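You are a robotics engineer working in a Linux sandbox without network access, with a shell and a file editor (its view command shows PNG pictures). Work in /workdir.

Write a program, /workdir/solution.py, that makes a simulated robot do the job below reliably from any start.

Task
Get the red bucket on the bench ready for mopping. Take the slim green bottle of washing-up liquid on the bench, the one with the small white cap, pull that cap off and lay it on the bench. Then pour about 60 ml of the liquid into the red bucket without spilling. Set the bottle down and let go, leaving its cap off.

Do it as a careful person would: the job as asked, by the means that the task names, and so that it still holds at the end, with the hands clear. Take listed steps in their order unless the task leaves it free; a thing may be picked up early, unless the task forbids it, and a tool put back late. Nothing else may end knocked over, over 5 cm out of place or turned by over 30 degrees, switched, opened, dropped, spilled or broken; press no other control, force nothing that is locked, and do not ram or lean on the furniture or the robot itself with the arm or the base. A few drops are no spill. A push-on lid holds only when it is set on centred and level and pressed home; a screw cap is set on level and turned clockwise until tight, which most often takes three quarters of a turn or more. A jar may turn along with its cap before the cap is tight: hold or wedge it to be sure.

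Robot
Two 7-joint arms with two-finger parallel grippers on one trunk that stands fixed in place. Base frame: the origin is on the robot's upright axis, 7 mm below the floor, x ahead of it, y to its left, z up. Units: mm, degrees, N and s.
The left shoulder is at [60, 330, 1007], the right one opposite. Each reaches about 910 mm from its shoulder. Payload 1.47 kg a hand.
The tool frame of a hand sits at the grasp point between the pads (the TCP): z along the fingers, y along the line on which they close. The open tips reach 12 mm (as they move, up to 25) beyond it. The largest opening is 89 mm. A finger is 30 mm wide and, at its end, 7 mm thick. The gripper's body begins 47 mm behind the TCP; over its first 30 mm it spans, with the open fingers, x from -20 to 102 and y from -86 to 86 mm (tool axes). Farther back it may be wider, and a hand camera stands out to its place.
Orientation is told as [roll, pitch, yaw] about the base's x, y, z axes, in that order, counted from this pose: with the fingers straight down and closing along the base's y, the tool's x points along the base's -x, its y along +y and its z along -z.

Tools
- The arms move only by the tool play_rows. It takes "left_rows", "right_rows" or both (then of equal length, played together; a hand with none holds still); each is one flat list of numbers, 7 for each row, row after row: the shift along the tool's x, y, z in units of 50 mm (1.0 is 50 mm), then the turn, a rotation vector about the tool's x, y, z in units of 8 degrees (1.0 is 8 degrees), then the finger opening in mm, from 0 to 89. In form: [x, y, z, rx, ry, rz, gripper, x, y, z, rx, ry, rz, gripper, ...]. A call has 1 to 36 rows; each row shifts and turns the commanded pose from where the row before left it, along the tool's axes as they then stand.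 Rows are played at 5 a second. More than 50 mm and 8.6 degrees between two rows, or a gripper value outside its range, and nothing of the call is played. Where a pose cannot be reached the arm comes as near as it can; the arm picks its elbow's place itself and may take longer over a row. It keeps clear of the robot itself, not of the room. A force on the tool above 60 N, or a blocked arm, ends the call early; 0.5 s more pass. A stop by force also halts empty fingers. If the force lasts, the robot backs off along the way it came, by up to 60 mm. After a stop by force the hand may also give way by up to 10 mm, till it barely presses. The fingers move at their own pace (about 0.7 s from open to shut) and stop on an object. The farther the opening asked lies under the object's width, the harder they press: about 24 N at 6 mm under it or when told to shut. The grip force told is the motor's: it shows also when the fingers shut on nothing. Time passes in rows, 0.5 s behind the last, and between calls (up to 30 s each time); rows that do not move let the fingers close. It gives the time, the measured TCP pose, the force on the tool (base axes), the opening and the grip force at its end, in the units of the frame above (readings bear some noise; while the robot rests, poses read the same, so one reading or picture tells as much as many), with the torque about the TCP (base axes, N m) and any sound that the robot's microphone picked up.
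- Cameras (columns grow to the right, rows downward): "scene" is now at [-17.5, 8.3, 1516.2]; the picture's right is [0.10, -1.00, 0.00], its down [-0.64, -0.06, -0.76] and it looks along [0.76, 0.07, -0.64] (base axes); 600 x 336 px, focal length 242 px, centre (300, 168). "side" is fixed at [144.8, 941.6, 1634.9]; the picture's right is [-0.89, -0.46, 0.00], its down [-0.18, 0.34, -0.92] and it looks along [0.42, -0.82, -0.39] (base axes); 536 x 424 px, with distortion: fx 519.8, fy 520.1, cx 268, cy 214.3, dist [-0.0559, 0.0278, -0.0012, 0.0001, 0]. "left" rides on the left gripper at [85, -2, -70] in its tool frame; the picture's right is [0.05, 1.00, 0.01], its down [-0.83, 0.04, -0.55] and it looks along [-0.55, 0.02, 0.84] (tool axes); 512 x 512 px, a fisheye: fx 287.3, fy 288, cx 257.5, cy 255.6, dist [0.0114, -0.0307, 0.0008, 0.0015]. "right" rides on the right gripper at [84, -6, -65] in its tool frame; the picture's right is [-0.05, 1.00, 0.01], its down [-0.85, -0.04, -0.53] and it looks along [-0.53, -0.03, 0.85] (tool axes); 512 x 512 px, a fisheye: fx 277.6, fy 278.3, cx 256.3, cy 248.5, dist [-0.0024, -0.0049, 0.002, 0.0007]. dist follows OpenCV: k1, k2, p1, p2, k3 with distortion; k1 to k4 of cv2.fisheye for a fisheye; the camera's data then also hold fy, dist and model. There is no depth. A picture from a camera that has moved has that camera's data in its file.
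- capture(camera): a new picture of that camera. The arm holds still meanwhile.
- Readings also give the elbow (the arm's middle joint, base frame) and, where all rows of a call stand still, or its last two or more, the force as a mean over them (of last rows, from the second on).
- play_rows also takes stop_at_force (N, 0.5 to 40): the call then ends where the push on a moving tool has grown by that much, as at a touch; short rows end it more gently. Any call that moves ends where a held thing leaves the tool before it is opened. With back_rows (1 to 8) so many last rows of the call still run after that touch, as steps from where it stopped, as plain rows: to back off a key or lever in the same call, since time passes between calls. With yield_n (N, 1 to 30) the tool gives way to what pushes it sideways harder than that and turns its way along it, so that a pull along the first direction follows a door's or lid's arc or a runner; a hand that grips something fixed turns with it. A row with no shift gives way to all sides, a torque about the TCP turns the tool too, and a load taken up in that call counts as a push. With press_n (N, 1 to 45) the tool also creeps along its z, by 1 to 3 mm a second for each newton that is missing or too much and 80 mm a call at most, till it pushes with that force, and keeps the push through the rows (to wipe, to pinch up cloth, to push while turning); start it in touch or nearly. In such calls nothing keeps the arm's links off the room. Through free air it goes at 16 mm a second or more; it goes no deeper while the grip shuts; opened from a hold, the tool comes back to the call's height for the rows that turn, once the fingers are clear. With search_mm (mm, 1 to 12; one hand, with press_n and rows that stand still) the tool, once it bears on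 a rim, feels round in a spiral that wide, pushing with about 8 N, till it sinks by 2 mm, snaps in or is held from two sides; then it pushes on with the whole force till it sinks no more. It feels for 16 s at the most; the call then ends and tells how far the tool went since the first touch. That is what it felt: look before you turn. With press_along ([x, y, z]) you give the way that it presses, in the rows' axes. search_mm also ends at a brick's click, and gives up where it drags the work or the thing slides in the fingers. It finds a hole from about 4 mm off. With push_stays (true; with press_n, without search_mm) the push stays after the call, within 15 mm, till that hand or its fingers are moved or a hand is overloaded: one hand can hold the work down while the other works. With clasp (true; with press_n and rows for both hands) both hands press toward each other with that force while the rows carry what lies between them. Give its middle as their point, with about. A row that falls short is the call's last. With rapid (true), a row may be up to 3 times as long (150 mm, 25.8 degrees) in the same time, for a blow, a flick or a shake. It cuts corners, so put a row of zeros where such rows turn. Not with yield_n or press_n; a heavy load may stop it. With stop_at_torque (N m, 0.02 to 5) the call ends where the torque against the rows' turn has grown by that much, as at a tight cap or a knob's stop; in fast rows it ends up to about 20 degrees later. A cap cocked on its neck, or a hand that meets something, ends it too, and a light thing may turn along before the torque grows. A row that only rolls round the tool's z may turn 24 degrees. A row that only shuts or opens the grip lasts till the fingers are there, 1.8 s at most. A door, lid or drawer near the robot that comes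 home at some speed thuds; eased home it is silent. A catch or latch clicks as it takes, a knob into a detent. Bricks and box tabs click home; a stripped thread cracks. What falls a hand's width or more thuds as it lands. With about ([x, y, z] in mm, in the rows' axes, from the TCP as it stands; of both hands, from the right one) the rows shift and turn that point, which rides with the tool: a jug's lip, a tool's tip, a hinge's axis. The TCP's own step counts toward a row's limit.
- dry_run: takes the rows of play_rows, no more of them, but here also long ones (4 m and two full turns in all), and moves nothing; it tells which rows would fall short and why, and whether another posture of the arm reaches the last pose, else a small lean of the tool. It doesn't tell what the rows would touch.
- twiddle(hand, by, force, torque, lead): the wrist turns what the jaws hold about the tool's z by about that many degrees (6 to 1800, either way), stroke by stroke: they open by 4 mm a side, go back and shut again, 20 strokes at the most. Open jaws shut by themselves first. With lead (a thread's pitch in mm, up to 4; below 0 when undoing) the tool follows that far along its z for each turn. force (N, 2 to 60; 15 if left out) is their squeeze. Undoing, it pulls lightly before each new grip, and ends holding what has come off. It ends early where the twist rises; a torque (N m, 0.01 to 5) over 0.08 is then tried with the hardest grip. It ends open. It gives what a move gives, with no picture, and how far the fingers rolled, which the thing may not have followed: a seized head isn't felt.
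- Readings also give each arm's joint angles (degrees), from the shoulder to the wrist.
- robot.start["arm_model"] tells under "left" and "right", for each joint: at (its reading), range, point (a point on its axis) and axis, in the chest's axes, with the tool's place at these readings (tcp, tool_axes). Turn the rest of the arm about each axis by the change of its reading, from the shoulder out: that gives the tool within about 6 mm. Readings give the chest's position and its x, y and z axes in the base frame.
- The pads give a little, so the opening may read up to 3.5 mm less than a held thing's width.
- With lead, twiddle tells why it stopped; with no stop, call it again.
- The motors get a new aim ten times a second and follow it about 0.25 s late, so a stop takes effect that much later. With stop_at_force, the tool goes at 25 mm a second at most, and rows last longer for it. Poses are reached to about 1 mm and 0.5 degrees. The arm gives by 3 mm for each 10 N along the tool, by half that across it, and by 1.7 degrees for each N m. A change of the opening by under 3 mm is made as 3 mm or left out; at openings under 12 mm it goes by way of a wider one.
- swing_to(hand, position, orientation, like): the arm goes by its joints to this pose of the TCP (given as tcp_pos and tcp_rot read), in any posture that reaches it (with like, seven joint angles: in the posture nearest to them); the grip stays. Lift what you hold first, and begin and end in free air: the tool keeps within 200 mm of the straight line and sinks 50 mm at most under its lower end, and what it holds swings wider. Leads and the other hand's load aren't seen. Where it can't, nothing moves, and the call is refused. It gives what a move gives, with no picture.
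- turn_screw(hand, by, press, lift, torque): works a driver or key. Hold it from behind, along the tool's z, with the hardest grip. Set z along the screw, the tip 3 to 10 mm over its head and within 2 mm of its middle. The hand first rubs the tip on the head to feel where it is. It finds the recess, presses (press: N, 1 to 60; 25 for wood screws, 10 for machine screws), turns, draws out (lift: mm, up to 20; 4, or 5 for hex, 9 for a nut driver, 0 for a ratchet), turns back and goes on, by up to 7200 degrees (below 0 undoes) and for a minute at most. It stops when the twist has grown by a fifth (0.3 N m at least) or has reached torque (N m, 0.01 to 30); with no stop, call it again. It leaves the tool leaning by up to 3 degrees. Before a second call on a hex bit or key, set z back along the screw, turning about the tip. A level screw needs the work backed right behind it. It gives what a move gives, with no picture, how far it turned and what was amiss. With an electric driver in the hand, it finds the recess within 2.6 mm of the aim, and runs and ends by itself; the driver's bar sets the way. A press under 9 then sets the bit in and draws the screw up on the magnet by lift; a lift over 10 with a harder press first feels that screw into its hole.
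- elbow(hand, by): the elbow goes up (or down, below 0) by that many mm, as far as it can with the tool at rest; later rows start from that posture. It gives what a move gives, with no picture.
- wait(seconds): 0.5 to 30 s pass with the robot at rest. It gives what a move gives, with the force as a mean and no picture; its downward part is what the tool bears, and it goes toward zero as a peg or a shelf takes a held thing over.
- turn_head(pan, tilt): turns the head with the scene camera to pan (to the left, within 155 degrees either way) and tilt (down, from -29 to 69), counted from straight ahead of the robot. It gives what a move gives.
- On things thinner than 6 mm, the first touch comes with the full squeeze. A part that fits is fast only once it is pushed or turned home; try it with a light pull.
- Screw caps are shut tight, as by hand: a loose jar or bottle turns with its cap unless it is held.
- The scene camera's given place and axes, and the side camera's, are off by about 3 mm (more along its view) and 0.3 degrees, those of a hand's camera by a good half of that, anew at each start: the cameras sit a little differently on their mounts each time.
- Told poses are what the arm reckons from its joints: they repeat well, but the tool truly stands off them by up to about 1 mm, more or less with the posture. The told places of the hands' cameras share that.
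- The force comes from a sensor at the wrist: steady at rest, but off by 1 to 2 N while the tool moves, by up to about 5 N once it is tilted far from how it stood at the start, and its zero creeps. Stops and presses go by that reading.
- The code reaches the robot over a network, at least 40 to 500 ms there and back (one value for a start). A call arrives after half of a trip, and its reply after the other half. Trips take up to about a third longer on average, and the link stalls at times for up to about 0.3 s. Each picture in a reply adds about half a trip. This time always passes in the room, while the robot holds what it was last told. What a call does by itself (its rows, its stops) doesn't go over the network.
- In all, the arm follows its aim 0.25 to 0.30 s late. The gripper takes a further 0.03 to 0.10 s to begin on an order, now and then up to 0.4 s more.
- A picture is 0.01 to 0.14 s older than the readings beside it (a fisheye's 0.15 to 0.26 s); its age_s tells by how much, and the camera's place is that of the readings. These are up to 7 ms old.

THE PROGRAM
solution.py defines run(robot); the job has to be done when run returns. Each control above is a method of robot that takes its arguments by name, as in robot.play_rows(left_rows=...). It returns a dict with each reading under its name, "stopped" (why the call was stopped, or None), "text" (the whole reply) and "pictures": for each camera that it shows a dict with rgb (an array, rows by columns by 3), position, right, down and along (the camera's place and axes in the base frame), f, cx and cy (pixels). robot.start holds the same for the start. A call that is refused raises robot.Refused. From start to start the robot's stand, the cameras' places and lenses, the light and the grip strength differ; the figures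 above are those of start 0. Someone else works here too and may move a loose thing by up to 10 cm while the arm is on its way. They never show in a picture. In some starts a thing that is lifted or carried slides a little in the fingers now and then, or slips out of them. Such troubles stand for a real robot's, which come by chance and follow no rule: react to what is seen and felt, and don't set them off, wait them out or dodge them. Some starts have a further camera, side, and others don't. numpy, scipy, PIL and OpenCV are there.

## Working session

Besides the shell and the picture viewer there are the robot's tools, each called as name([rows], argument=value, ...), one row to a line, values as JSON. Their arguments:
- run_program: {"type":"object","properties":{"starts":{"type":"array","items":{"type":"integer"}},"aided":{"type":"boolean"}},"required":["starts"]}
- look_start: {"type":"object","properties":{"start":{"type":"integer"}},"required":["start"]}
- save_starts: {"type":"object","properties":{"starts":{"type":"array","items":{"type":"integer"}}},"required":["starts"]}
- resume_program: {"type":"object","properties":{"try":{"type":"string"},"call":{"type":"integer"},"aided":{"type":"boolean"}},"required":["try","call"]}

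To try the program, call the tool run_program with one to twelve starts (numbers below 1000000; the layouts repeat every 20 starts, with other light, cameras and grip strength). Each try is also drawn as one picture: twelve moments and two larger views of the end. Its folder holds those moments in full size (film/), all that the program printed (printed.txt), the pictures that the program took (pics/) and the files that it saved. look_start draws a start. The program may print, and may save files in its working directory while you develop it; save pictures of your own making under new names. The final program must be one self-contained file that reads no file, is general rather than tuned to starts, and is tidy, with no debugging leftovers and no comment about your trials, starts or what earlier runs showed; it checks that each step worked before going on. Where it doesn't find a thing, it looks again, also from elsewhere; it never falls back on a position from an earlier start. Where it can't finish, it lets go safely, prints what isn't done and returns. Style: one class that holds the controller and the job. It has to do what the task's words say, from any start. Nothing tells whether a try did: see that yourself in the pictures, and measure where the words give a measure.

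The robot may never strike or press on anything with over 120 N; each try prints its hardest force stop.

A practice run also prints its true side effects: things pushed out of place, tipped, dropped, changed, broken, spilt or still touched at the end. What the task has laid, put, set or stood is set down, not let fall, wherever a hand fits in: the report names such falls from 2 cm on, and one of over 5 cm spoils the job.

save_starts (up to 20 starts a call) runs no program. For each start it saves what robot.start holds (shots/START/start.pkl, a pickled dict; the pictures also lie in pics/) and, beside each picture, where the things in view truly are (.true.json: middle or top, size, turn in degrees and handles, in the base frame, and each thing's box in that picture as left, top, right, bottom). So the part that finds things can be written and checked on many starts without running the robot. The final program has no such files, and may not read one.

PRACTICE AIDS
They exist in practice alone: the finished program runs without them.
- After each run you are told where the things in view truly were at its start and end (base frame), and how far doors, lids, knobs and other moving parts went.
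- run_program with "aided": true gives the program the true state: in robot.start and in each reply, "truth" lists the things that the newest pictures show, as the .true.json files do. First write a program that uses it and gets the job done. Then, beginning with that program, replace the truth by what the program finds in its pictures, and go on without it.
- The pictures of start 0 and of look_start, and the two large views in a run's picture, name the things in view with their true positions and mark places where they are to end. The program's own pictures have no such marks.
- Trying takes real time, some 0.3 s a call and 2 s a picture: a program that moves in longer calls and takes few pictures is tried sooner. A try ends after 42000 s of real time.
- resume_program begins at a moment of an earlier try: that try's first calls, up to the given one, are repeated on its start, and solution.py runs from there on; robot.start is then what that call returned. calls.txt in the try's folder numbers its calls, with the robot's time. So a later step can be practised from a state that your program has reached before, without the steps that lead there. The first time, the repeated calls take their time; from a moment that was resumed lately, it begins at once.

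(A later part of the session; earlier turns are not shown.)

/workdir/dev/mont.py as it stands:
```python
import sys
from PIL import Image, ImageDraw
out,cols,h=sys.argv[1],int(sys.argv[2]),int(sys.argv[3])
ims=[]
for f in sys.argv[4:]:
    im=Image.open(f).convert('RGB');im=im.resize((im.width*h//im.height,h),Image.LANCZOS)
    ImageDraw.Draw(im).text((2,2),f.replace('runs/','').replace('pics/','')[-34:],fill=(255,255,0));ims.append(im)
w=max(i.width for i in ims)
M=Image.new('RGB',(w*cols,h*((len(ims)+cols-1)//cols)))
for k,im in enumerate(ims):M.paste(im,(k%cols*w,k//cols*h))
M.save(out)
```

```bash
cd /workdir; ls runs/013_start7 runs/013_start7/pics; cat runs/013_start7/printed.txt; grep -v -i "weigh" runs/013_start7/log.txt | cut -c1-230 | head -120
```

```text
runs/013_start7:
D.pkl
calls.txt
film
film.png
log.txt
pics
printed.txt
solution.py

runs/013_start7/pics:
000_left.json
000_left.png
000_right.json
000_right.png
000_scene.json
000_scene.png
000_side.json
000_side.png
005_left.json
005_left.png
006_right.json
006_right.png
007_scene.json
007_scene.png
011_right.json
011_right.png
012_left.json
012_left.png
014_right.json
014_right.png
015_left.json
015_left.png
018_right.json
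018_right.png
021_left.json
021_left.png
046_left.json
046_left.png
056_left.json
056_left.png
057_right.json
057_right.png
060_left.json
060_left.png
061_right.json
061_right.png
063_left.json
063_left.png
256_right.json
256_right.png
259_right.json
259_right.png
269_left.json
269_left.png
270_right.json
270_right.png
271_scene.json
271_scene.png
276_left.json
276_left.png
277_right.json
277_right.png
278_scene.json
278_scene.png
283_left.json
283_left.png
284_right.json
284_right.png
285_scene.json
285_scene.png
290_left.json
290_left.png
291_right.json
291_right.png
292_scene.json
292_scene.png
297_left.json
297_left.png
298_right.json
298_right.png
299_scene.json
299_scene.png
Trouble: the bucket has shifted
Trouble: the left hand cannot get at the bottle
Trouble: the left hand cannot get at the bottle
Trouble: the left hand cannot get at the bottle
Trouble: the left hand cannot get at the bottle
Trouble: the left hand cannot get at the bottle
Not done: the dose is not about 60 ml.
Not done: the bottle was not seen standing with the hands clear.
Poured about 0 ml.
cap 3.38
1 3.4 attempt/survey/swing r [ 470.2 -230.  1200.5] [ 0.3 -0.3 -0.4] 88.9 [ 26 -49 -12 160  -2  -7  -8]  
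2 6.8 attempt/survey/swing l [ 470.1  230.1 1199.5] [-1.   1.8 -0.1] 88.9 [ 26 -49 -13 160  -4  -7  -6]  
3 8.0 attempt/survey l [ 470.1  230.  1199.5] [-1.2  1.5 -0.3] 88.9 [ 26 -49 -13 160  -4  -7  -6]  
4 8.0 attempt/survey/look left
5 8.0 attempt/survey/look right
6 8.0 attempt/survey/look scene
   found bucket [724.3 -81.1 813.8] [678.19, 0.98]
   found bottle [687.9 159.7 813.8] [237.78, 0.75]
7 12.4 attempt/uncap/swing l [ 508.1  390.  1183.9] [-1.   1.5 -0.2] 88.9 [ 36 -54 -41 148  32  10 -67]  
8 14.9 uncap/face_bottle/swing r [ 553.1  123.8 1143.2] [ 0.7 -0.8 -0.5] 88.9 [ 24  37  56  89  63 -67 -74]  
9 14.9 uncap/face_bottle/look right
10 14.9 uncap/face_bottle/look left
   found bucket [720.9 -80.8 813.8] [516.45, 0.76]
   found bottle [686.6 161.3 813.8] [181.11, 0.57]
11 18.2 uncap/face_bottle/move r [588.8 134.9 969.8] [ 0.  -0.5 -0.2] 88.9 [ 28  56  45  92  44 -71 -55]  
12 18.2 uncap/face_bottle/look right
13 18.2 uncap/face_bottle/look left
   found bucket [723.5 -79.4 813.8] [442.31, 0.79]
   found bottle [690.3 162.5 813.8] [235.98, 0.6]
14 21.0 uncap/grasp_bottle/move r [627.9 146.2 929. ] [-0.1 -0.4 -0.5] 88.9 [ 31  64  41  81  40 -66 -55]  
15 21.0 uncap/grasp_bottle/look right
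   found bottle [689.8 162.3 813.8] [228.19, 0.58]
16 23.3 uncap/grasp_bottle/move r [687.1 160.8 898.6] [ 0.4 -0.5 -0.3] 88.9 [ 37  75  36  57  42 -55 -60]  
17 24.6 grasp_bottle/grip/grip/set_fingers r [687.5 160.2 899.1] [ 1.  -1.4  0.2] 64.7 [ 37  75  36  57  42 -55 -60]  
18 24.6 attempt/uncap/look left
19 27.4 uncap/pull_cap/swing l [ 682.6  164.9 1149.1] [ 0.   0.  -0.2] 88.9 [ 48  32 -58  62  35  82 -25]  
20 28.9 uncap/pull_cap/set_fingers l [ 682.8  164.5 1149.2] [-0.2  0.3  0.1] 0.0 [ 48  32 -58  62  35  82 -26]  
21 30.5 uncap/pull_cap/move l [ 696.6  159.1 1076.3] [-0.2  0.6  0. ] 0.0 [ 52  33 -56  74  35  71 -28]  
22 33.5 uncap/pull_cap/feel_down/move l [ 696.4  158.8 1060.6] [-0.2  0.5  0.6] 0.0 [ 52  32 -56  76  35  68 -28] stopped in row 12 (left hand): the force on the tool changed 
23 34.4 uncap/pull_cap/feel_down/move l [ 696.4  158.8 1060.5] [-0.2  0.3  2.8] 0.0 [ 52  32 -56  77  35  68 -28]  
24 35.3 uncap/pull_cap/move l [ 696.1  159.2 1068.5] [-0.3  0.4 -0.2] 0.0 [ 52  32 -55  75  34  69 -28]  
25 36.3 uncap/pull_cap/pinch_cap/move l [ 687.4  162.3 1078.3] [-0.1  0.4 -0.1] 0.0 [ 53  30 -56  76  33  70 -27]  
26 37.5 uncap/pull_cap/pinch_cap/set_fingers l [ 687.5  162.4 1078.1] [-0.1  0.3  0. ] 55.6 [ 53  30 -56  76  33  70 -27]  
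27 40.0 uncap/pull_cap/pinch_cap/move l [ 686.7  162.3 1042.8] [-0.4  0.3 -0.2] 55.6 [ 55  30 -55  82  34  64 -28]  
28 41.2 pinch_cap/grip/grip/set_fingers l [ 686.7  162.4 1043. ] [0.  0.3 0.1] 26.0 [ 55  30 -55  82  34  64 -28]  
29 44.1 uncap/pull_cap/move l [ 686.4  163.2 1075.2] [-0.2  0.4 -0.1] 26.0 [ 53  30 -55  77  32  69 -27]  ['heard: pop']
30 46.2 uncap/lay_cap/move l [ 661.4  324.1 1075.2] [-0.2  0.5 -0.1] 26.0 [ 48  21 -62  89  31  68 -43]  
31 48.6 uncap/lay_cap/move l [661.3 323.8 865.7] [-0.3  0.4 -0.2] 26.0 [ 42  32 -48 108  48  42 -58]  
32 52.1 uncap/lay_cap/feel_down/move l [661.7 323.2 842.5] [-0.2  0.4  0.2] 26.0 [ 40  34 -46 109  51  40 -60] stopped in row 14 (left hand): the force on the tool changed 
33 53.0 uncap/lay_cap/feel_down/move l [661.9 323.2 842.4] [-0.4  0.2  2. ] 26.0 [ 40  34 -46 109  51  40 -60]  
34 54.0 uncap/lay_cap/set_fingers l [661.5 323.5 841. ] [ 0.1 -0.2  0.6] 46.0 [ 40  34 -46 109  51  40 -60]  
35 55.9 uncap/lay_cap/move l [661.  323.2 883.1] [ 0.1  0.3 -0.1] 46.0 [ 42  29 -49 108  45  43 -56]  
36 57.1 uncap/lay_cap/move l [660.7 323.1 942.2] [-0.3  0.4 -0.3] 46.0 [ 53  26 -60 107  37  46 -35]  
37 57.1 uncap/lay_cap/look left
38 58.6 uncap/let_go/set_fingers l [660.7 323.4 942.1] [-0.1  0.4 -0.2] 88.9 [ 52  26 -60 107  37  46 -35]  
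39 61.0 uncap/let_go/withdraw/move l [ 660.6  323.  1144. ] [-0.5  0.4 -0.1] 88.9 [ 50  21 -65  79  26  75 -25]  
40 62.3 uncap/let_go/set_fingers r [687.2 160.4 899.1] [ 0.  -0.8 -0.1] 88.9 [ 37  75  35  57  42 -55 -60]  
41 64.8 uncap/let_go/withdraw/move r [595.3 135.6 969.7] [ 0.5 -0.8 -0.3] 88.9 [ 29  55  42  91  45 -69 -53]  
42 66.8 uncap/let_go/withdraw/move r [ 595.3  136.1 1143. ] [ 0.5 -0.4 -0.4] 88.9 [ 30  41  48  77  65 -61 -79]  
43 69.7 attempt/dose/swing r [ 667.2 -176.1 1233.7] [-0.3 -0.6 -0.8] 88.9 [-73  35  96  99  25  35 -67]  
44 72.6 dose/face_bottle/swing l [ 558.7  208.7 1143.5] [-0.5  1.7 -0.3] 88.9 [ 44 -22 -31 152  -6 -30  -7]  
45 72.6 dose/face_bottle/look left
46 72.6 dose/face_bottle/look right
   found bucket [722.8 -81.9 813.8] [873.31, 0.79]
   found bottle [691.  160.7 813.8] [153.97, 0.69]
47 75.9 dose/face_bottle/move l [597.2 194.9 968.2] [-0.8  1.9 -0.2] 88.9 [ 44  26 -40 146 -16 -69  20]  
48 75.9 dose/face_bottle/look left
49 75.9 dose/face_bottle/look right
   found bucket [723.  -82.  813.8] [740.79, 0.77]
   found bottle [690.9 160.1 813.8] [196.12, 0.6]
50 78.4 dose/lift_bottle/grasp_bottle/move l [630.3 182.9 929.7] [-1.1  1.8 -0.2] 88.9 [ 40  37 -35 137 -13 -72  23]  
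51 78.4 dose/lift_bottle/grasp_bottle/look left
   found bottle [690.2 159.4 813.8] [191.17, 0.58]
52 80.6 dose/lift_bottle/grasp_bottle/move l [687.9 161.2 898.3] [-0.8  1.9 -0.4] 88.9 [ 38  48 -32 122 -10 -67  26]  
54 362.2 grasp_bottle/grip/grip/set_fingers l [687.3 161.2 899.2] [-0.8  1.4  1.1] 64.5 [ 38  48 -32 123 -10 -67  26]  
55 364.2 dose/lift_bottle/move l [687.5 161.6 937.5] [-0.6  1.4 -4.1] 64.7 [ 39  41 -34 125 -13 -63  26]  
56 368.3 dose/bring_over_bucket/move l [ 685.6  162.6 1194.4] [-0.7  1.6 -3.9] 64.7 [ 38   4 -34 117 -41 -24  38]  
57 368.3 dose/bring_over_bucket/look right
   found bucket [722.2 -82.  813.8] [1024.98, 0.62]
   found bottle [ 698.3  183.2 1074.6] [317.96, 0.92]
58 372.0 dose/bring_over_bucket/tilt_to/move l [ 743.2   12.8 1194.6] [-0.5  1.9 -4. ] 64.5 [ 76  40 -67  95   4 -13 -12]  
59 373.5 pour/pour/tilt_to/move l [ 742.5   13.3 1194. ] [-0.7  1.9 -4.2] 64.5 [ 79  44 -73  96   0 -14 -18]  
60 373.5 pour/pour/look_into_bucket/look right
61 381.6 attempt/let_go/feel_down/move l [ 743.1   15.4 1124.6] [-0.4  2.4 -0.8] 64.5 [ 78  52 -72 101   4 -21 -15]  
62 382.6 attempt/let_go/feel_down/move l [ 743.2   15.1 1123.8] [-0.5  2.5 -3.3] 64.5 [ 79  52 -73 101   3 -21 -14] stopped in row 2 (left hand): the force on the tool changed  
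63 383.4 attempt/let_go/feel_down/move l [ 743.3   15.  1123.8] [-0.7  2.4 -2.6] 64.5 [ 79  53 -73 101   3 -21 -14]  
64 384.5 <genexpr>/attempt/let_go/set_fingers l [ 742.8   14.6 1123.7] [-0.7  2.  -0.3] 88.9 [ 79  53 -73 101   3 -21 -14]  ['heard: thud']
65 385.4 attempt/let_go/withdraw/move l [ 742.9   14.3 1142.2] [-1.1  1.9 -0.3] 88.9 [ 79  50 -73 100   2 -19 -14]  
66 388.8 attempt/survey/swing r [ 469.5 -230.4 1199.8] [ 0.  -0.2 -0.4] 88.9 [ 26 -49 -12 160  -1  -7  -8]  
67 391.8 attempt/survey/swing l [ 469.8  229.8 1200.4] [-0.4  1.7 -0.2] 88.9 [ 26 -49  -9 159  12  -7 -19]  
68 392.9 attempt/survey l [ 470.2  229.9 1200.4] [-0.6  1.5 -0.1] 88.9 [ 26 -49  -9 159  12  -7 -19]  
69 392.9 attempt/survey/look left
70 392.9 attempt/survey/look right
71 392.9 attempt/survey/look scene
   found bucket [739.6 -77.3 813.6] [653.87, 0.96]
   found bottle [790.8  94.7 813.6] [141.14, 0.57]
72 398.1 attempt/dose/swing r [ 683.1 -174.4 1234.1] [ 0.1  0.  -0.8] 88.9 [-68  34  91  95  26  37 -68]  
73 401.7 attempt/survey/swing r [ 469.4 -230.9 1200.2] [ 0.2 -1.1 -0.3] 88.9 [ 26 -49 -13 160  -2  -7  -8]  
74 402.9 attempt/survey/swing l [ 469.8  229.8 1200.2] [-0.8  1.5 -0.2] 88.9 [ 26 -49  -9 159  12  -7 -19]  
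75 404.0 attempt/survey l [ 469.8  229.7 1200.1] [-1.   1.6 -0.2] 88.9 [ 26 -49  -9 159  12  -7 -19]  
76 404.0 attempt/survey/look left
77 404.0 attempt/survey/look right
78 404.0 attempt/survey/look scene
   found bucket [739.8 -77.3 813.6] [654.56, 0.96]
   found bottle [791.6  94.7 813.6] [135.67, 0.55]
79 409.5 attempt/dose/swing r [ 683.6 -174.9 1233.9] [-0.1  0.  -0.7] 88.9 [-67  34  91  95  26  37 -67]  
80 412.7 attempt/survey/swing r [ 469.8 -230.4 1199.8] [ 0.1 -0.5 -0.4] 88.9 [ 26 -49 -10 160   7  -7 -15]  
81 413.9 attempt/survey/swing l [ 470.   230.3 1200.1] [-0.6  1.8 -0.3] 88.9 [ 26 -49  -9 159  12  -7 -19]  
82 415.0 attempt/survey l [ 470.   230.2 1200.1] [-0.6  1.9 -0.4] 88.9 [ 26 -49  -9 159  12  -7 -19]  
83 415.0 attempt/survey/look left
84 415.0 attempt/survey/look right
85 415.0 attempt/survey/look scene
   found bucket [739.7 -77.5 813.8] [655.91, 0.96]
   found bottle [791.   94.8 813.8] [138.07, 0.57]
86 420.2 attempt/dose/swing r [ 683.8 -174.9 1234.2] [-0.2 -0.3 -0.4] 88.9 [-67  34  91  95  26  37 -68]  
87 423.5 attempt/survey/swing r [ 470.1 -229.8 1199.7] [ 0.3 -0.2 -0.3] 88.9 [ 25 -49 -12 160  -2  -7  -7]  
88 424.6 attempt/survey/swing l [ 470.   230.  1200.2] [-0.5  1.9 -0.2] 88.9 [ 26 -49  -9 159  12  -7 -19]  
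89 425.8 attempt/survey l [ 470.   230.  1200.1] [-0.5  1.8 -0.1] 88.9 [ 26 -49  -9 159  12  -7 -19]  
90 425.8 attempt/survey/look left
91 425.8 attempt/survey/look right
92 425.8 attempt/survey/look scene
   found bucket [739.5 -77.5 813.6] [659.38, 0.96]
   found bottle [791.6  94.7 813.6] [136.5, 0.57]
93 431.1 attempt/dose/swing r [ 683.1 -175.1 1233.9] [-0.2  0.  -0.7] 88.9 [-67  35  91  95  26  37 -68]  
94 434.2 attempt/survey/swing r [ 469.7 -230.3 1199.9] [ 0.6 -0.6  0. ] 88.9 [ 26 -49 -13 160  -4  -7  -6]  
95 435.4 attempt/survey/swing l [ 470.1  229.9 1200.2] [-0.6  1.7 -0.2] 88.9 [ 26 -49  -9 159  12  -7 -19]  
96 436.5 attempt/survey l [ 470.1  229.9 1200.1] [-0.3  1.7 -0.3] 88.9 [ 26 -49  -9 159  12  -7 -19]  
97 436.5 attempt/survey/look left
98 436.5 attempt/survey/look right
99 436.5 attempt/survey/look scene
```

```bash
cd /workdir; for s in 3 17 19; do echo == $s; cat runs/013_start$s/printed.txt; grep -n -A12 "bring_over_bucket/move" runs/013_start$s/log.txt | cut -c1-200 | head -20; ls runs/013_start$s/pics | grep png | tr '\n' ' '; done; python3 dev/mont.py /tmp/m.png 3 512 runs/013_start7/pics/061_right.png runs/013_start7/pics/256_right.png runs/013_start7/pics/259_right.png
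```

```text
== 3
Trouble: the left arm fell short of its aim
Trouble: the bucket has shifted
Trouble: the bucket has shifted
Trouble: the left arm fell short of its aim
Trouble: the bucket has shifted
Trouble: the bucket has shifted
Looking again: no upright bottle in view.
Looking again: no upright bottle in view.
Looking again: no upright bottle in view.
Trouble: the bottle and the bucket were not both found standing
Not done: the dose is not about 60 ml.
Not done: the bottle was not seen standing with the hands clear.
Poured about 0 ml.
cap 2.90
68:56 360.5 dose/bring_over_bucket/move l [ 673.6  210.4 1200.7] [ 3.1 -1.8 -1.7] 64.8 [ 92 -16 -79 125  -9 -19  -8]  
69-57 360.5 dose/bring_over_bucket/swing l [ 673.6  210.4 1200.7] [ 3.1 -1.8 -1.7] 64.8 [ 92 -16 -79 125  -9 -19  -8]  
70-58 361.4 dose/bring_over_bucket/swing/move l [ 674.8  211.4 1201.4] [ 3.2 -1.4 -2.1] 64.8 [ 93 -16 -80 125  -9 -19  -8]  
71-59 361.4 dose/bring_over_bucket/look right
72-   found bucket [754.4 -32.2 820.6] [1045.38, 0.63]
73-   found bottle [ 684.3  210.  1080.7] [334.87, 0.93]
74-60 365.1 dose/bring_over_bucket/tilt_to/move l [ 759.2   78.3 1199. ] [ 3.7 -1.6 -2. ] 64.8 [ 175  -58  -93   67   47  -62 -148]  
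75-61 371.8 attempt/let_go/feel_down/move l [ 758.8   79.  1142.7] [ 3.6 -0.3 -1.2] 64.8 [ 171  -62  -94   79   40  -64 -138] stopped in row 31 (left hand): the force on the tool changed 
76-62 372.7 attempt/let_go/feel_down/move l [ 759.    79.1 1142.5] [ 3.9 -0.7 -0.9] 64.8 [ 171  -62  -94   79   40  -64 -138]  
77-63 374.0 attempt/let_go/feel_down/move l [ 758.7   79.7 1138.3] [ 3.7 -1.1 -1.8] 64.8 [ 171  -62  -94   80   39  -65 -137] stopped in row 4 (left hand): the force on the tool changed  
78-64 374.9 attempt/let_go/feel_down/move l [ 758.9   78.5 1137.5] [ 3.7 -1.3 -1.7] 64.8 [ 171  -62  -95   79   39  -65 -137]  
79-65 376.4 attempt/let_go/feel_down/move l [ 758.9   79.  1133.3] [ 3.6 -1.2 -1.7] 64.8 [ 171  -62  -95   80   39  -65 -136] stopped in row 5 (left hand): the force on the tool changed  
80-66 377.2 attempt/let_go/feel_down/move l [ 757.9   78.9 1132.7] [ 3.8 -1.2 -1.3] 64.8 [ 170  -62  -95   80   38  -65 -136]  
--
110:89 412.1 dose/bring_over_bucket/move l [ 758.3  145.4 1200.3] [ 3.  -1.7 -1.6] 66.0 [ -2  17  11  99 -42 -17  35]  
111-90 412.1 dose/bring_over_bucket/look right
112-   found bucket [750.  -51.2 820.2] [1007.26, 0.62]
113-   found bottle [ 759.7  139.9 1118. ] [299.24, 0.79]
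114-91 415.8 dose/bring_over_bucket/tilt_to/move l [ 774.3   79.7 1200.5] [ 3.4 -1.  -1.6] 66.0 [ 66  37 -65  94 -16 -14   3]  
115-92 417.2 pour/pour/tilt_to/move l [ 773.7   80.3 1200.7] [ 3.7 -1.3 -1.9] 66.0 [ 70  43 -73  94 -18 -16  -3]  
000_left.png 000_right.png 000_scene.png 000_side.png 005_left.png 006_right.png 007_scene.png 011_right.png 012_left.png 014_right.png 015_left.png 018_right.png 021_left.png 045_left.png 056_left.png 057_right.png 059_left.png 060_right.png 063_left.png 258_right.png 274_left.png 275_right.png 276_scene.png 279_left.png 280_right.png 282_left.png 283_right.png 285_left.png 291_right.png 294_right.png 308_left.png 309_right.png 310_scene.png 313_left.png 314_right.png 316_left.png 317_right.png 319_left.png 324_right.png 328_right.png 337_left.png 338_right.png 339_scene.png 342_left.png 343_right.png 345_left.png 346_right.png 348_left.png 354_right.png 358_right.png 367_left.png 368_right.png 369_scene.png 372_left.png 373_right.png 375_left.png 376_right.png 378_left.png 385_right.png 389_right.png 398_left.png 399_right.png 400_scene.png 404_left.png 405_right.png 406_scene.png 410_left.png 411_right.png 412_scene.png == 17
Trouble: the bucket has shifted
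Trouble: the left arm fell short of its aim
Trouble: the left arm fell short of its aim
Trouble: the bucket has shifted
Looking again: no upright bottle in view.
Looking again: no upright bottle in view.
Looking again: no upright bottle in view.
Trouble: the bottle and the bucket were not both found standing
Looking again: no upright bottle in view.
Looking again: no upright bottle in view.
Looking again: no upright bottle in view.
Trouble: the bottle and the bucket were not both found standing
Looking again: no upright bottle in view.
Looking again: no upright bottle in view.
Looking again: no upright bottle in view.
Trouble: the bottle and the bucket were not both found standing
Not done: the dose is not about 60 ml.
Not done: the bottle was not seen standing with the hands clear.
Poured about 0 ml.
cap 3.26
68:56 366.9 dose/bring_over_bucket/move l [ 670.9  122.9 1209. ] [ 0.9 -0.5 -2. ] 64.5 [ 22   1  -6 121 -14 -20  12]  
69-57 366.9 dose/bring_over_bucket/look right
70-   found bucket [ 714.7 -171.5  828.2] [1086.09, 0.62]
71-   found bottle [ 680.3  131.1 1123.8] [335.45, 0.94]
72-58 370.7 dose/bring_over_bucket/tilt_to/move l [ 757.2  -47.2 1209.1] [ 0.9 -0.5 -2.1] 64.5 [ 68  43 -52  78  38  -7 -49]  
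73-59 372.1 pour/pour/tilt_to/move l [ 757.7  -46.3 1206.9] [ 1.4 -0.3 -2.6] 64.5 [ 70  46 -57  80  32  -9 -54]  
74-60 372.1 pour/pour/look_into_bucket/look right
75-61 380.2 attempt/let_go/feel_down/move l [ 757.7  -45.1 1136.2] [ 1.2 -0.9 -0.2] 64.5 [ 68  48 -51  85  32 -18 -53]  
76-62 382.4 attempt/let_go/feel_down/move l [ 758.2  -45.1 1125.5] [ 1.7 -1.3 -0.5] 64.5 [ 68  49 -50  86  32 -20 -52] stopped in row 8 (left hand): the force on the tool changed  
77-63 383.2 attempt/let_go/feel_down/move l [ 757.8  -44.8 1126.5] [ 1.7 -0.8  1.2] 64.5 [ 68  49 -51  86  32 -20 -52]  
78-64 384.9 <genexpr>/attempt/let_go/set_fingers l [ 759.6  -42.3 1133.6] [4.4 0.6 7.6] 88.4 [ 68  49 -51  85  32 -19 -52]  
79-65 385.7 attempt/let_go/withdraw/move l [ 758.2  -45.  1148.1] [ 1.4 -0.9 -1.8] 89.2 [ 69  48 -52  85  32 -17 -53]  
80-66 386.6 attempt/let_go/withdraw/move l [ 757.5  -45.5 1158.3] [ 1.4 -0.5 -2.3] 89.2 [ 69  48 -53  84  32 -15 -53]  
--
106:85 416.7 dose/bring_over_bucket/move l [ 740.2  169.1 1208.6] [ 0.7 -0.4 -1.9] 65.3 [ 141  -18 -118  108   17  -16  -31]  
107-86 416.7 dose/bring_over_bucket/swing l [ 740.2  169.1 1208.6] [ 0.7 -0.4 -1.9] 65.3 [ 141  -18 -118  108   17  -16  -31]  
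108-87 417.6 dose/bring_over_bucket/swing/move l [ 741.6  169.2 1207.2] [ 1.  -0.5 -2. ] 65.3 [ 142  -18 -119  108   17  -16  -32]  
109-88 417.6 dose/bring_over_bucket/look right
110-   found bucket [ 717.2 -168.2  827.9] [1081.27, 0.62]
111-   found bottle [ 746.5  177.  1121.5] [331.54, 0.8]
000_left.png 000_right.png 000_scene.png 000_side.png 005_left.png 006_right.png 007_scene.png 011_right.png 012_left.png 014_right.png 015_left.png 018_right.png 021_left.png 046_left.png 056_left.png 057_right.png 060_left.png 061_right.png 063_left.png 256_right.png 259_right.png 270_left.png 271_right.png 272_scene.png 275_left.png 276_right.png 278_left.png 279_right.png 281_left.png 289_right.png 303_left.png 304_right.png 305_scene.png 308_left.png 309_right.png 311_left.png 312_right.png 314_left.png 319_right.png 323_right.png 332_left.png 333_right.png 334_scene.png 338_left.png 339_right.png 340_scene.png 344_left.png 345_right.png 346_scene.png 350_left.png 351_right.png 352_scene.png 356_left.png 357_right.png 358_scene.png 362_left.png 363_right.png 364_scene.png 368_left.png 369_right.png 370_scene.png 374_left.png 375_right.png 376_scene.png 380_left.png 381_right.png 382_scene.png == 19
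Trouble: the bucket has shifted
Trouble: the left arm fell short of its aim
Trouble: the left hand cannot get at the bottle
Trouble: the left hand cannot get at the bottle
Trouble: the left hand cannot get at the bottle
Trouble: the left hand cannot get at the bottle
Not done: the dose is not about 60 ml.
Not done: the bottle was not seen standing with the hands clear.
Poured about 0 ml.
cap 2.61
68:56 361.1 dose/bring_over_bucket/move l [ 684.1  142.7 1192.1] [ 0.7 -0.2 -3. ] 64.5 [ 33   4 -24 119 -31 -23  28]  
69-57 361.1 dose/bring_over_bucket/look right
70-   found bucket [ 707.4 -123.   812.6] [1085.61, 0.59]
71-   found bottle [ 690.6  149.8 1114.1] [317.55, 0.87]
72-58 364.6 dose/bring_over_bucket/tilt_to/move l [ 746.4    8.7 1193.7] [ 1.1  0.3 -3. ] 64.5 [ 70  36 -57  94  10 -15 -25]  
73-59 366.1 pour/pour/tilt_to/move l [ 746.1    8.5 1192.5] [ 1.2  0.  -3. ] 64.5 [ 74  41 -65  95   7 -17 -30]  
74-60 366.1 pour/pour/look_into_bucket/look right
75-61 372.7 attempt/let_go/feel_down/move l [ 746.5    9.6 1140.1] [ 1.2 -0.9 -0.5] 64.5 [ 74  46 -64  99  10 -22 -28] stopped in row 30 (left hand): the force on the tool changed 
76-62 373.5 attempt/let_go/feel_down/move l [ 746.7    9.8 1139.8] [ 1.6 -0.4  1.7] 64.5 [ 74  46 -64  99  10 -22 -28]  
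77-63 375.4 <genexpr>/attempt/let_go/set_fingers l [ 746.6   10.6 1143.4] [2.5 1.3 4.5] 88.7 [ 74  44 -63  98   9 -21 -28]  
78-64 378.9 attempt/survey/swing r [ 469.9 -230.  1200.1] [-0.6 -0.7  1.5] 88.7 [ 26 -49 -12 160   0  -7  -9]  
79-65 381.6 attempt/survey/swing l [ 469.8  230.1 1200.2] [1.2 0.2 0.8] 88.7 [ 25 -49 -10 160   7  -7 -15]  ['heard: thud']
80-66 382.7 attempt/survey l [ 469.8  230.1 1200.2] [1.1 0.1 0.7] 88.7 [ 26 -49 -10 160   7  -7 -15]  
--
103:82 405.2 dose/bring_over_bucket/move l [ 745.9  157.3 1193.1] [ 0.9  0.  -3.2] 63.9 [ 147  -21 -121  107   22  -19  -38]  
104-83 405.2 dose/bring_over_bucket/swing l [ 745.9  157.3 1193.1] [ 0.9  0.  -3.2] 63.9 [ 147  -21 -121  107   22  -19  -38]  
105-84 406.1 dose/bring_over_bucket/swing/move l [ 745.9  157.6 1192.8] [ 1.2  0.2 -2.9] 63.9 [ 147  -21 -121  107   22  -19  -38]  
106-85 406.1 dose/bring_over_bucket/look right
107-   found bucket [ 706.3 -130.9  812.5] [1053.9, 0.58]
108-   found bottle [ 749.6  160.3 1113. ] [316.44, 0.96]
000_left.png 000_right.png 000_scene.png 000_side.png 005_left.png 006_right.png 007_scene.png 011_right.png 012_left.png 014_right.png 015_left.png 018_right.png 021_left.png 045_left.png 056_left.png 057_right.png 059_left.png 060_right.png 063_left.png 256_right.png 259_right.png 267_left.png 268_right.png 269_scene.png 272_left.png 273_right.png 275_left.png 276_right.png 278_left.png 286_right.png 299_left.png 300_right.png 301_scene.png 306_left.png 307_right.png 308_scene.png 313_left.png 314_right.png 315_scene.png 320_left.png 321_right.png 322_scene.png 
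```

View /tmp/m.png

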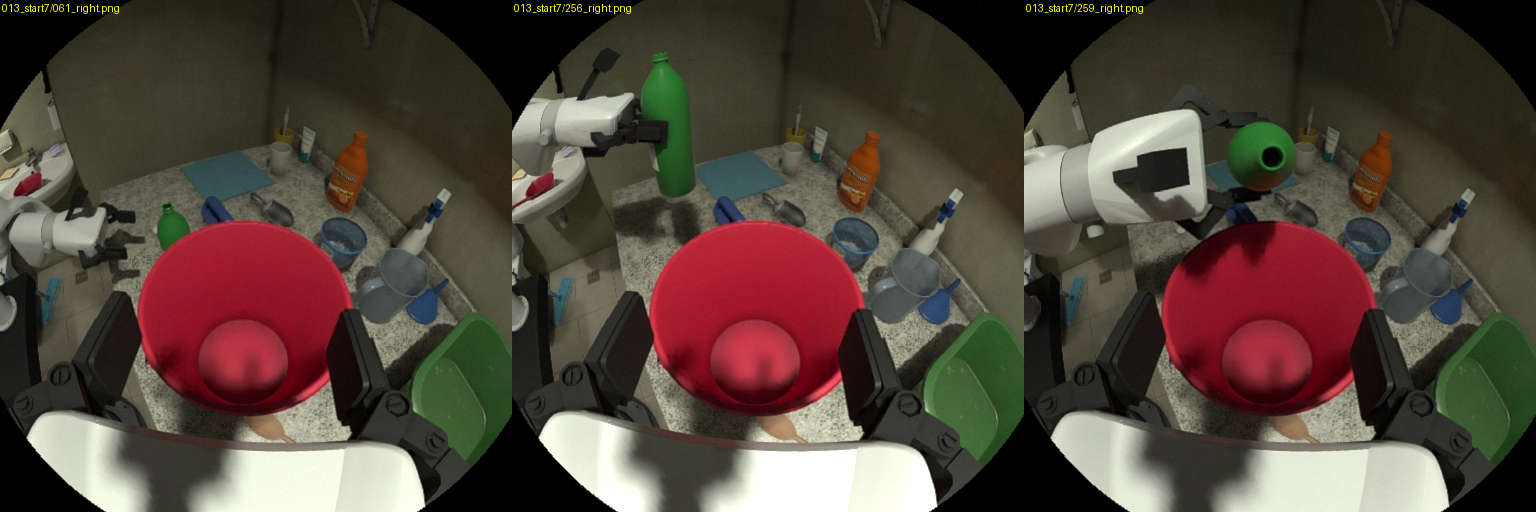

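```bash
cd /workdir; grep -n -i "refus" runs/013_start3/calls.txt | cut -c1-400 | head; sed -n 257,258p runs/013_start3/calls.txt | cut -c1-400; for s in 3 17 19; do echo == $s; grep -E "dose/(face_bottle|lift_bottle|bring)" runs/013_start$s/log.txt | grep -v look | cut -c1-160 | head -16; done; cat dev/kin.py dev/t11.py; cat dev/t7.py
```

```text
257 433.0 s play_rows
258 434.8 s play_rows
== 3
44 71.2 dose/face_bottle/swing l [ 547.4  259.  1150.9] [ 2.7 -1.8  2. ] 88.8 [ 46 -32 -41 154 -14 -25 -10]  
47 74.3 dose/face_bottle/move l [582.1 245.5 975.1] [ 2.7 -1.8  2. ] 88.8 [ 121  -32 -117  153  -12  -60  -26]  
50 76.7 dose/lift_bottle/grasp_bottle/move l [617.7 233.  935. ] [ 2.6 -1.5  1.9] 88.8 [ 132  -44 -124  145  -11  -62  -34]  
52 78.9 dose/lift_bottle/grasp_bottle/move l [675.1 210.7 905.2] [ 2.4 -1.6  1.8] 88.8 [ 142  -54 -129  131  -10  -59  -37]  
55 356.7 dose/lift_bottle/move l [675.1 211.  944.9] [ 3.  -1.5 -2.1] 64.8 [ 139  -47 -125  133   -7  -55  -35]  
56 360.5 dose/bring_over_bucket/move l [ 673.6  210.4 1200.7] [ 3.1 -1.8 -1.7] 64.8 [ 92 -16 -79 125  -9 -19  -8]  
57 360.5 dose/bring_over_bucket/swing l [ 673.6  210.4 1200.7] [ 3.1 -1.8 -1.7] 64.8 [ 92 -16 -79 125  -9 -19  -8]  
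58 361.4 dose/bring_over_bucket/swing/move l [ 674.8  211.4 1201.4] [ 3.2 -1.4 -2.1] 64.8 [ 93 -16 -80 125  -9 -19  -8]  
60 365.1 dose/bring_over_bucket/tilt_to/move l [ 759.2   78.3 1199. ] [ 3.7 -1.6 -2. ] 64.8 [ 175  -58  -93   67   47  -62 -148]  
78 397.3 dose/face_bottle/swing l [ 630.8  191.1 1150.8] [ 3.3 -1.2  1.7] 88.8 [ 21  -4 -16 136 -27 -32  19]  
81 400.5 dose/face_bottle/move l [666.8 176.9 974.7] [ 2.8 -1.8  1.7] 88.8 [ 20  28 -13 132 -15 -59  11]  
84 402.8 dose/lift_bottle/grasp_bottle/move l [700.6 165.6 934.7] [ 2.9 -1.5  1.8] 88.8 [ 19  38 -12 123 -13 -60  12]  
86 405.0 dose/lift_bottle/grasp_bottle/move l [756.3 143.1 905.1] [ 3.  -1.3  1.5] 88.8 [ 18  49 -10 107 -12 -55  12]  
88 408.3 dose/lift_bottle/move l [756.9 142.8 944.3] [ 3.1 -1.6 -1.9] 66.0 [ 18  43 -10 109 -13 -51  13]  
89 412.1 dose/bring_over_bucket/move l [ 758.3  145.4 1200.3] [ 3.  -1.7 -1.6] 66.0 [ -2  17  11  99 -42 -17  35]  
91 415.8 dose/bring_over_bucket/tilt_to/move l [ 774.3   79.7 1200.5] [ 3.4 -1.  -1.6] 66.0 [ 66  37 -65  94 -16 -14   3]  
== 17
44 72.8 dose/face_bottle/swing l [ 546.2  172.6 1158.2] [ 1.1 -0.7  0.9] 88.9 [ 23 -21  -7 152  -5 -28   1]  
47 76.1 dose/face_bottle/move l [580.1 156.1 982.8] [ 0.7 -0.6  1. ] 88.9 [ 23  17  -7 149  -5 -64   3]  
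50 78.5 dose/lift_bottle/grasp_bottle/move l [615.3 144.6 943.6] [ 0.7 -0.4  0.8] 88.9 [ 25  29 -10 140  -5 -67   6]  
52 80.8 dose/lift_bottle/grasp_bottle/move l [671.6 123.7 912.7] [ 0.6 -0.4  0.8] 88.9 [ 24  40  -8 126  -4 -64   7]  
55 363.0 dose/lift_bottle/move l [672.2 124.  953.6] [ 0.9 -0.5 -2.2] 64.5 [ 24  32  -8 128  -4 -59   6]  
56 366.9 dose/bring_over_bucket/move l [ 670.9  122.9 1209. ] [ 0.9 -0.5 -2. ] 64.5 [ 22   1  -6 121 -14 -20  12]  
58 370.7 dose/bring_over_bucket/tilt_to/move l [ 757.2  -47.2 1209.1] [ 0.9 -0.5 -2.1] 64.5 [ 68  43 -52  78  38  -7 -49]  
74 401.4 dose/face_bottle/swing l [ 614.1  215.4 1158.2] [ 0.5 -0.3  0.5] 88.9 [ 72 -20 -57 141   0 -27 -17]  
77 404.6 dose/face_bottle/move l [647.  202.3 982.4] [ 1.2 -0.5  0.9] 88.9 [ 135  -38 -120  139   -4  -55  -32]  
80 407.1 dose/lift_bottle/grasp_bottle/move l [683.2 191.  943. ] [ 0.7 -0.5  0.7] 88.9 [ 144  -48 -126  130   -4  -56  -37]  
82 409.5 dose/lift_bottle/grasp_bottle/move l [740.7 169.2 912.9] [ 0.9 -0.3  0.9] 88.9 [ 153  -58 -130  115   -5  -52  -39]  
84 412.8 dose/lift_bottle/move l [740.3 169.4 952.7] [ 0.9 -0.5 -2.1] 65.5 [ 151  -52 -128  116   -1  -48  -39]  
85 416.7 dose/bring_over_bucket/move l [ 740.2  169.1 1208.6] [ 0.7 -0.4 -1.9] 65.3 [ 141  -18 -118  108   17  -16  -31]  
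86 416.7 dose/bring_over_bucket/swing l [ 740.2  169.1 1208.6] [ 0.7 -0.4 -1.9] 65.3 [ 141  -18 -118  108   17  -16  -31]  
87 417.6 dose/bring_over_bucket/swing/move l [ 741.6  169.2 1207.2] [ 1.  -0.5 -2. ] 65.3 [ 142  -18 -119  108   17  -16  -32]  
89 420.9 dose/bring_over_bucket/tilt_to/move l [ 752.4   32.7 1207.3] [ 1.5 -0.5 -1.4] 65.3 [ 176  -54  -95   67   57  -52 -140]  
== 19
44 69.9 dose/face_bottle/swing l [ 563.3  193.3 1142.9] [1.2 0.3 0.8] 88.7 [ 38 -18 -24 151  -6 -32  -3]  
47 73.0 dose/face_bottle/move l [593.8 175.8 967. ] [ 1.5 -0.1  0.4] 88.7 [ 39  24 -30 147 -12 -68  14]  
50 75.2 dose/lift_bottle/grasp_bottle/move l [628.  162.8 927.5] [1.4 0.5 0.3] 88.7 [ 37  35 -27 137  -9 -70  17]  
52 77.4 dose/lift_bottle/grasp_bottle/move l [685.  142.1 896.9] [1.1 0.1 0.4] 88.7 [ 34  46 -24 122  -8 -65  19]  
55 357.2 dose/lift_bottle/move l [684.5 142.3 936.6] [ 1.2  0.1 -3.3] 64.5 [ 35  38 -25 125 -10 -61  19]  
56 361.1 dose/bring_over_bucket/move l [ 684.1  142.7 1192.1] [ 0.7 -0.2 -3. ] 64.5 [ 33   4 -24 119 -31 -23  28]  
58 364.6 dose/bring_over_bucket/tilt_to/move l [ 746.4    8.7 1193.7] [ 1.1  0.3 -3. ] 64.5 [ 70  36 -57  94  10 -15 -25]  
71 390.1 dose/face_bottle/swing l [ 616.7  206.2 1142.6] [0.8 0.8 0.5] 88.7 [ 81 -20 -64 142   5 -30 -22]  
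74 393.2 dose/face_bottle/move l [651.2 192.5 967.9] [0.8 0.1 0.5] 88.7 [ 138  -43 -120  138   -2  -57  -36]  
77 395.7 dose/lift_bottle/grasp_bottle/move l [687.7 178.5 926.4] [1.2 0.  0.5] 88.7 [ 146  -53 -126  128   -4  -57  -41]  
79 397.9 dose/lift_bottle/grasp_bottle/move l [745.8 157.2 897.9] [ 1.1 -0.1  0.7] 88.7 [ 154  -62 -130  112   -5  -52  -42]  
81 401.2 dose/lift_bottle/move l [745.7 157.7 937.8] [ 1.1  0.  -3.3] 63.9 [ 153  -56 -127  114    0  -50  -42]  
82 405.2 dose/bring_over_bucket/move l [ 745.9  157.3 1193.1] [ 0.9  0.  -3.2] 63.9 [ 147  -21 -121  107   22  -19  -38]  
83 405.2 dose/bring_over_bucket/swing l [ 745.9  157.3 1193.1] [ 0.9  0.  -3.2] 63.9 [ 147  -21 -121  107   22  -19  -38]  
84 406.1 dose/bring_over_bucket/swing/move l [ 745.9  157.6 1192.8] [ 1.2  0.2 -2.9] 63.9 [ 147  -21 -121  107   22  -19  -38]  
86 409.3 dose/bring_over_bucket/tilt_to/move l [ 747.    32.1 1192.9] [ 1.9  0.1 -2.9] 63.9 [ 175  -56  -94   71   50  -56 -142]  
import numpy as np, pickle
from scipy.spatial.transform import Rotation as Rot
R0=np.diag([-1.,1,-1])
def rv(v): return Rot.from_rotvec(v).as_matrix()
class Arm:
    def __init__(s,start,hand):
        m=start['arm_model'][hand]
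        s.at=np.array(m['at']);s.rng=np.array(m['range']);s.pt=np.array(m['point']);s.ax=np.array(m['axis']);s.ax/=np.linalg.norm(s.ax,axis=1)[:,None]
        s.tcp=np.array(m['tcp']);s.T=np.array(m['tool_axes']).T
        s.cp=np.array(start['chest position']);s.cR=np.array(start['chest axes']).T
    def fk(s,q,full=False):
        R=s.cR.copy();t=s.cp.copy();P=[];A=[]
        for i in range(7):
            P.append(R@s.pt[i]+t);A.append(R@s.ax[i])
            r=rv(s.ax[i]*np.radians(q[i]-s.at[i]))
            t=t+R@(s.pt[i]-r@s.pt[i]);R=R@r
        p=R@s.tcp+t
        return (p,R@s.T,np.array(P),np.array(A)) if full else (p,R@s.T)
    def ik(s,p,R,q0,n=80):
        q=np.array(q0,float)
        for _ in range(n):
            pp,RR,P,A=s.fk(q,True)
            e=np.r_[p-pp,200*Rot.from_matrix(R@RR.T).as_rotvec()]
            if np.linalg.norm(e)<.1:break
            J=np.vstack([np.cross(A,pp-P).T,200*A.T])
            d=J.T@np.linalg.solve(J@J.T+100*np.eye(6),e)
            d*=min(1,.3/np.abs(d).max())
            q=np.clip(q+np.degrees(d),s.rng[:,0]+3,s.rng[:,1]-3)
        return q,np.linalg.norm(e)
def aim(az,pitch,roll=0):
    a,p=np.radians([az,pitch])
    z=np.array([np.cos(a)*np.cos(p),np.sin(a)*np.cos(p),-np.sin(p)])
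    y=np.array([np.sin(a),-np.cos(a),0]);x=np.cross(y,z)
    return np.c_[x,y,z]@rv([0,0,np.radians(roll)])
from core import *
import kin,pickle,time
np.set_printoptions(precision=0,suppress=True,linewidth=250)
class Rb: start=pickle.load(open('../shots/0/start.pkl','rb'))
J=BucketJob(Rb());hd=J.heading
for B,K in [((675,213),(754,-33)),((740,20),(760,-232)),((575,213),(729,-63)),((660,300),(729,-63))]:
  B=np.array([*B,820.]);K=np.array([*K,820.]);J.bottle,J.bucket=B,K;al,ar=J.side_approach('left'),J.side_approach('right');print(B,al,ar)
  ar=ar or 35
  for hand,seq in [('left',[('look',[470,230,1200],J.aim(-20,14),'folded'),('look2',B+[-180,230,370],J.aim(-25,14),'folded'),('cap',B+350*UP,J.reaching_down(B),None),('hover',B-100*hd(al)+320*UP,J.aim(al,12),None),('look',[470,230,1200],J.aim(-20,14),'folded')]),
                   ('right',[('look',[470,-230,1200],J.aim(20,14),'folded'),('hover',B-120*hd(ar)+320*UP,J.aim(ar,12),None),('watch',K+420*UP-112*hd(60),J.aim(60,20),None),('look',[470,-230,1200],J.aim(20,14),'folded')])]:
    A=kin.Arm(Rb.start,hand);q0=A.at
    for i,(nm,p,R,po) in enumerate(seq):
        t=time.time();q=np.array(J.joints_for(hand,np.array(p),R,POSTURE[po or hand]));t=time.time()-t
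        P=np.array([A.fk(q0+(q-q0)*u)[0] for u in np.linspace(0,1,20)]);d=J.unit(P[-1]-P[0])
        if i:print(' ',hand,nm,q,'err %.0f dev %.0f sink %.0f t %.1f'%(np.linalg.norm(P[-1]-p),np.linalg.norm(np.cross(P-P[0],d),axis=1).max(),min(P[0,2],P[-1,2])-P[:,2].min(),t))
        q0=q
from core import *
import json
np.set_printoptions(precision=1,suppress=True,linewidth=170)
class Rb: start={};Refused=OSError
J=BucketJob(Rb())
def P(f):
    d=json.load(open(f+'.json'));d['rgb']=cv2.imread(f+'.png')[...,::-1];return d
if __name__=='__main__':
  for s,B,K in [(0,(688,131,827),(734,-136,827)),(2,(701,97,813),(722,-169,813)),(4,(649,196,810),(729,-63,810))]:
    B=np.array(B,float);K=np.array(K,float)
    ps=[P(f'../runs/008_start{s}/pics/'+n) for n in('010_left','011_right')]
    for off in [(0,0,0),(43,-64,0)]:
        print(s,J.find_again(ps,BUCKET,K+off)-K,np.round(J.last,2).tolist(),J.find_again(ps[1:],BOTTLE,B+off)-B,np.round(J.last,2).tolist())
```

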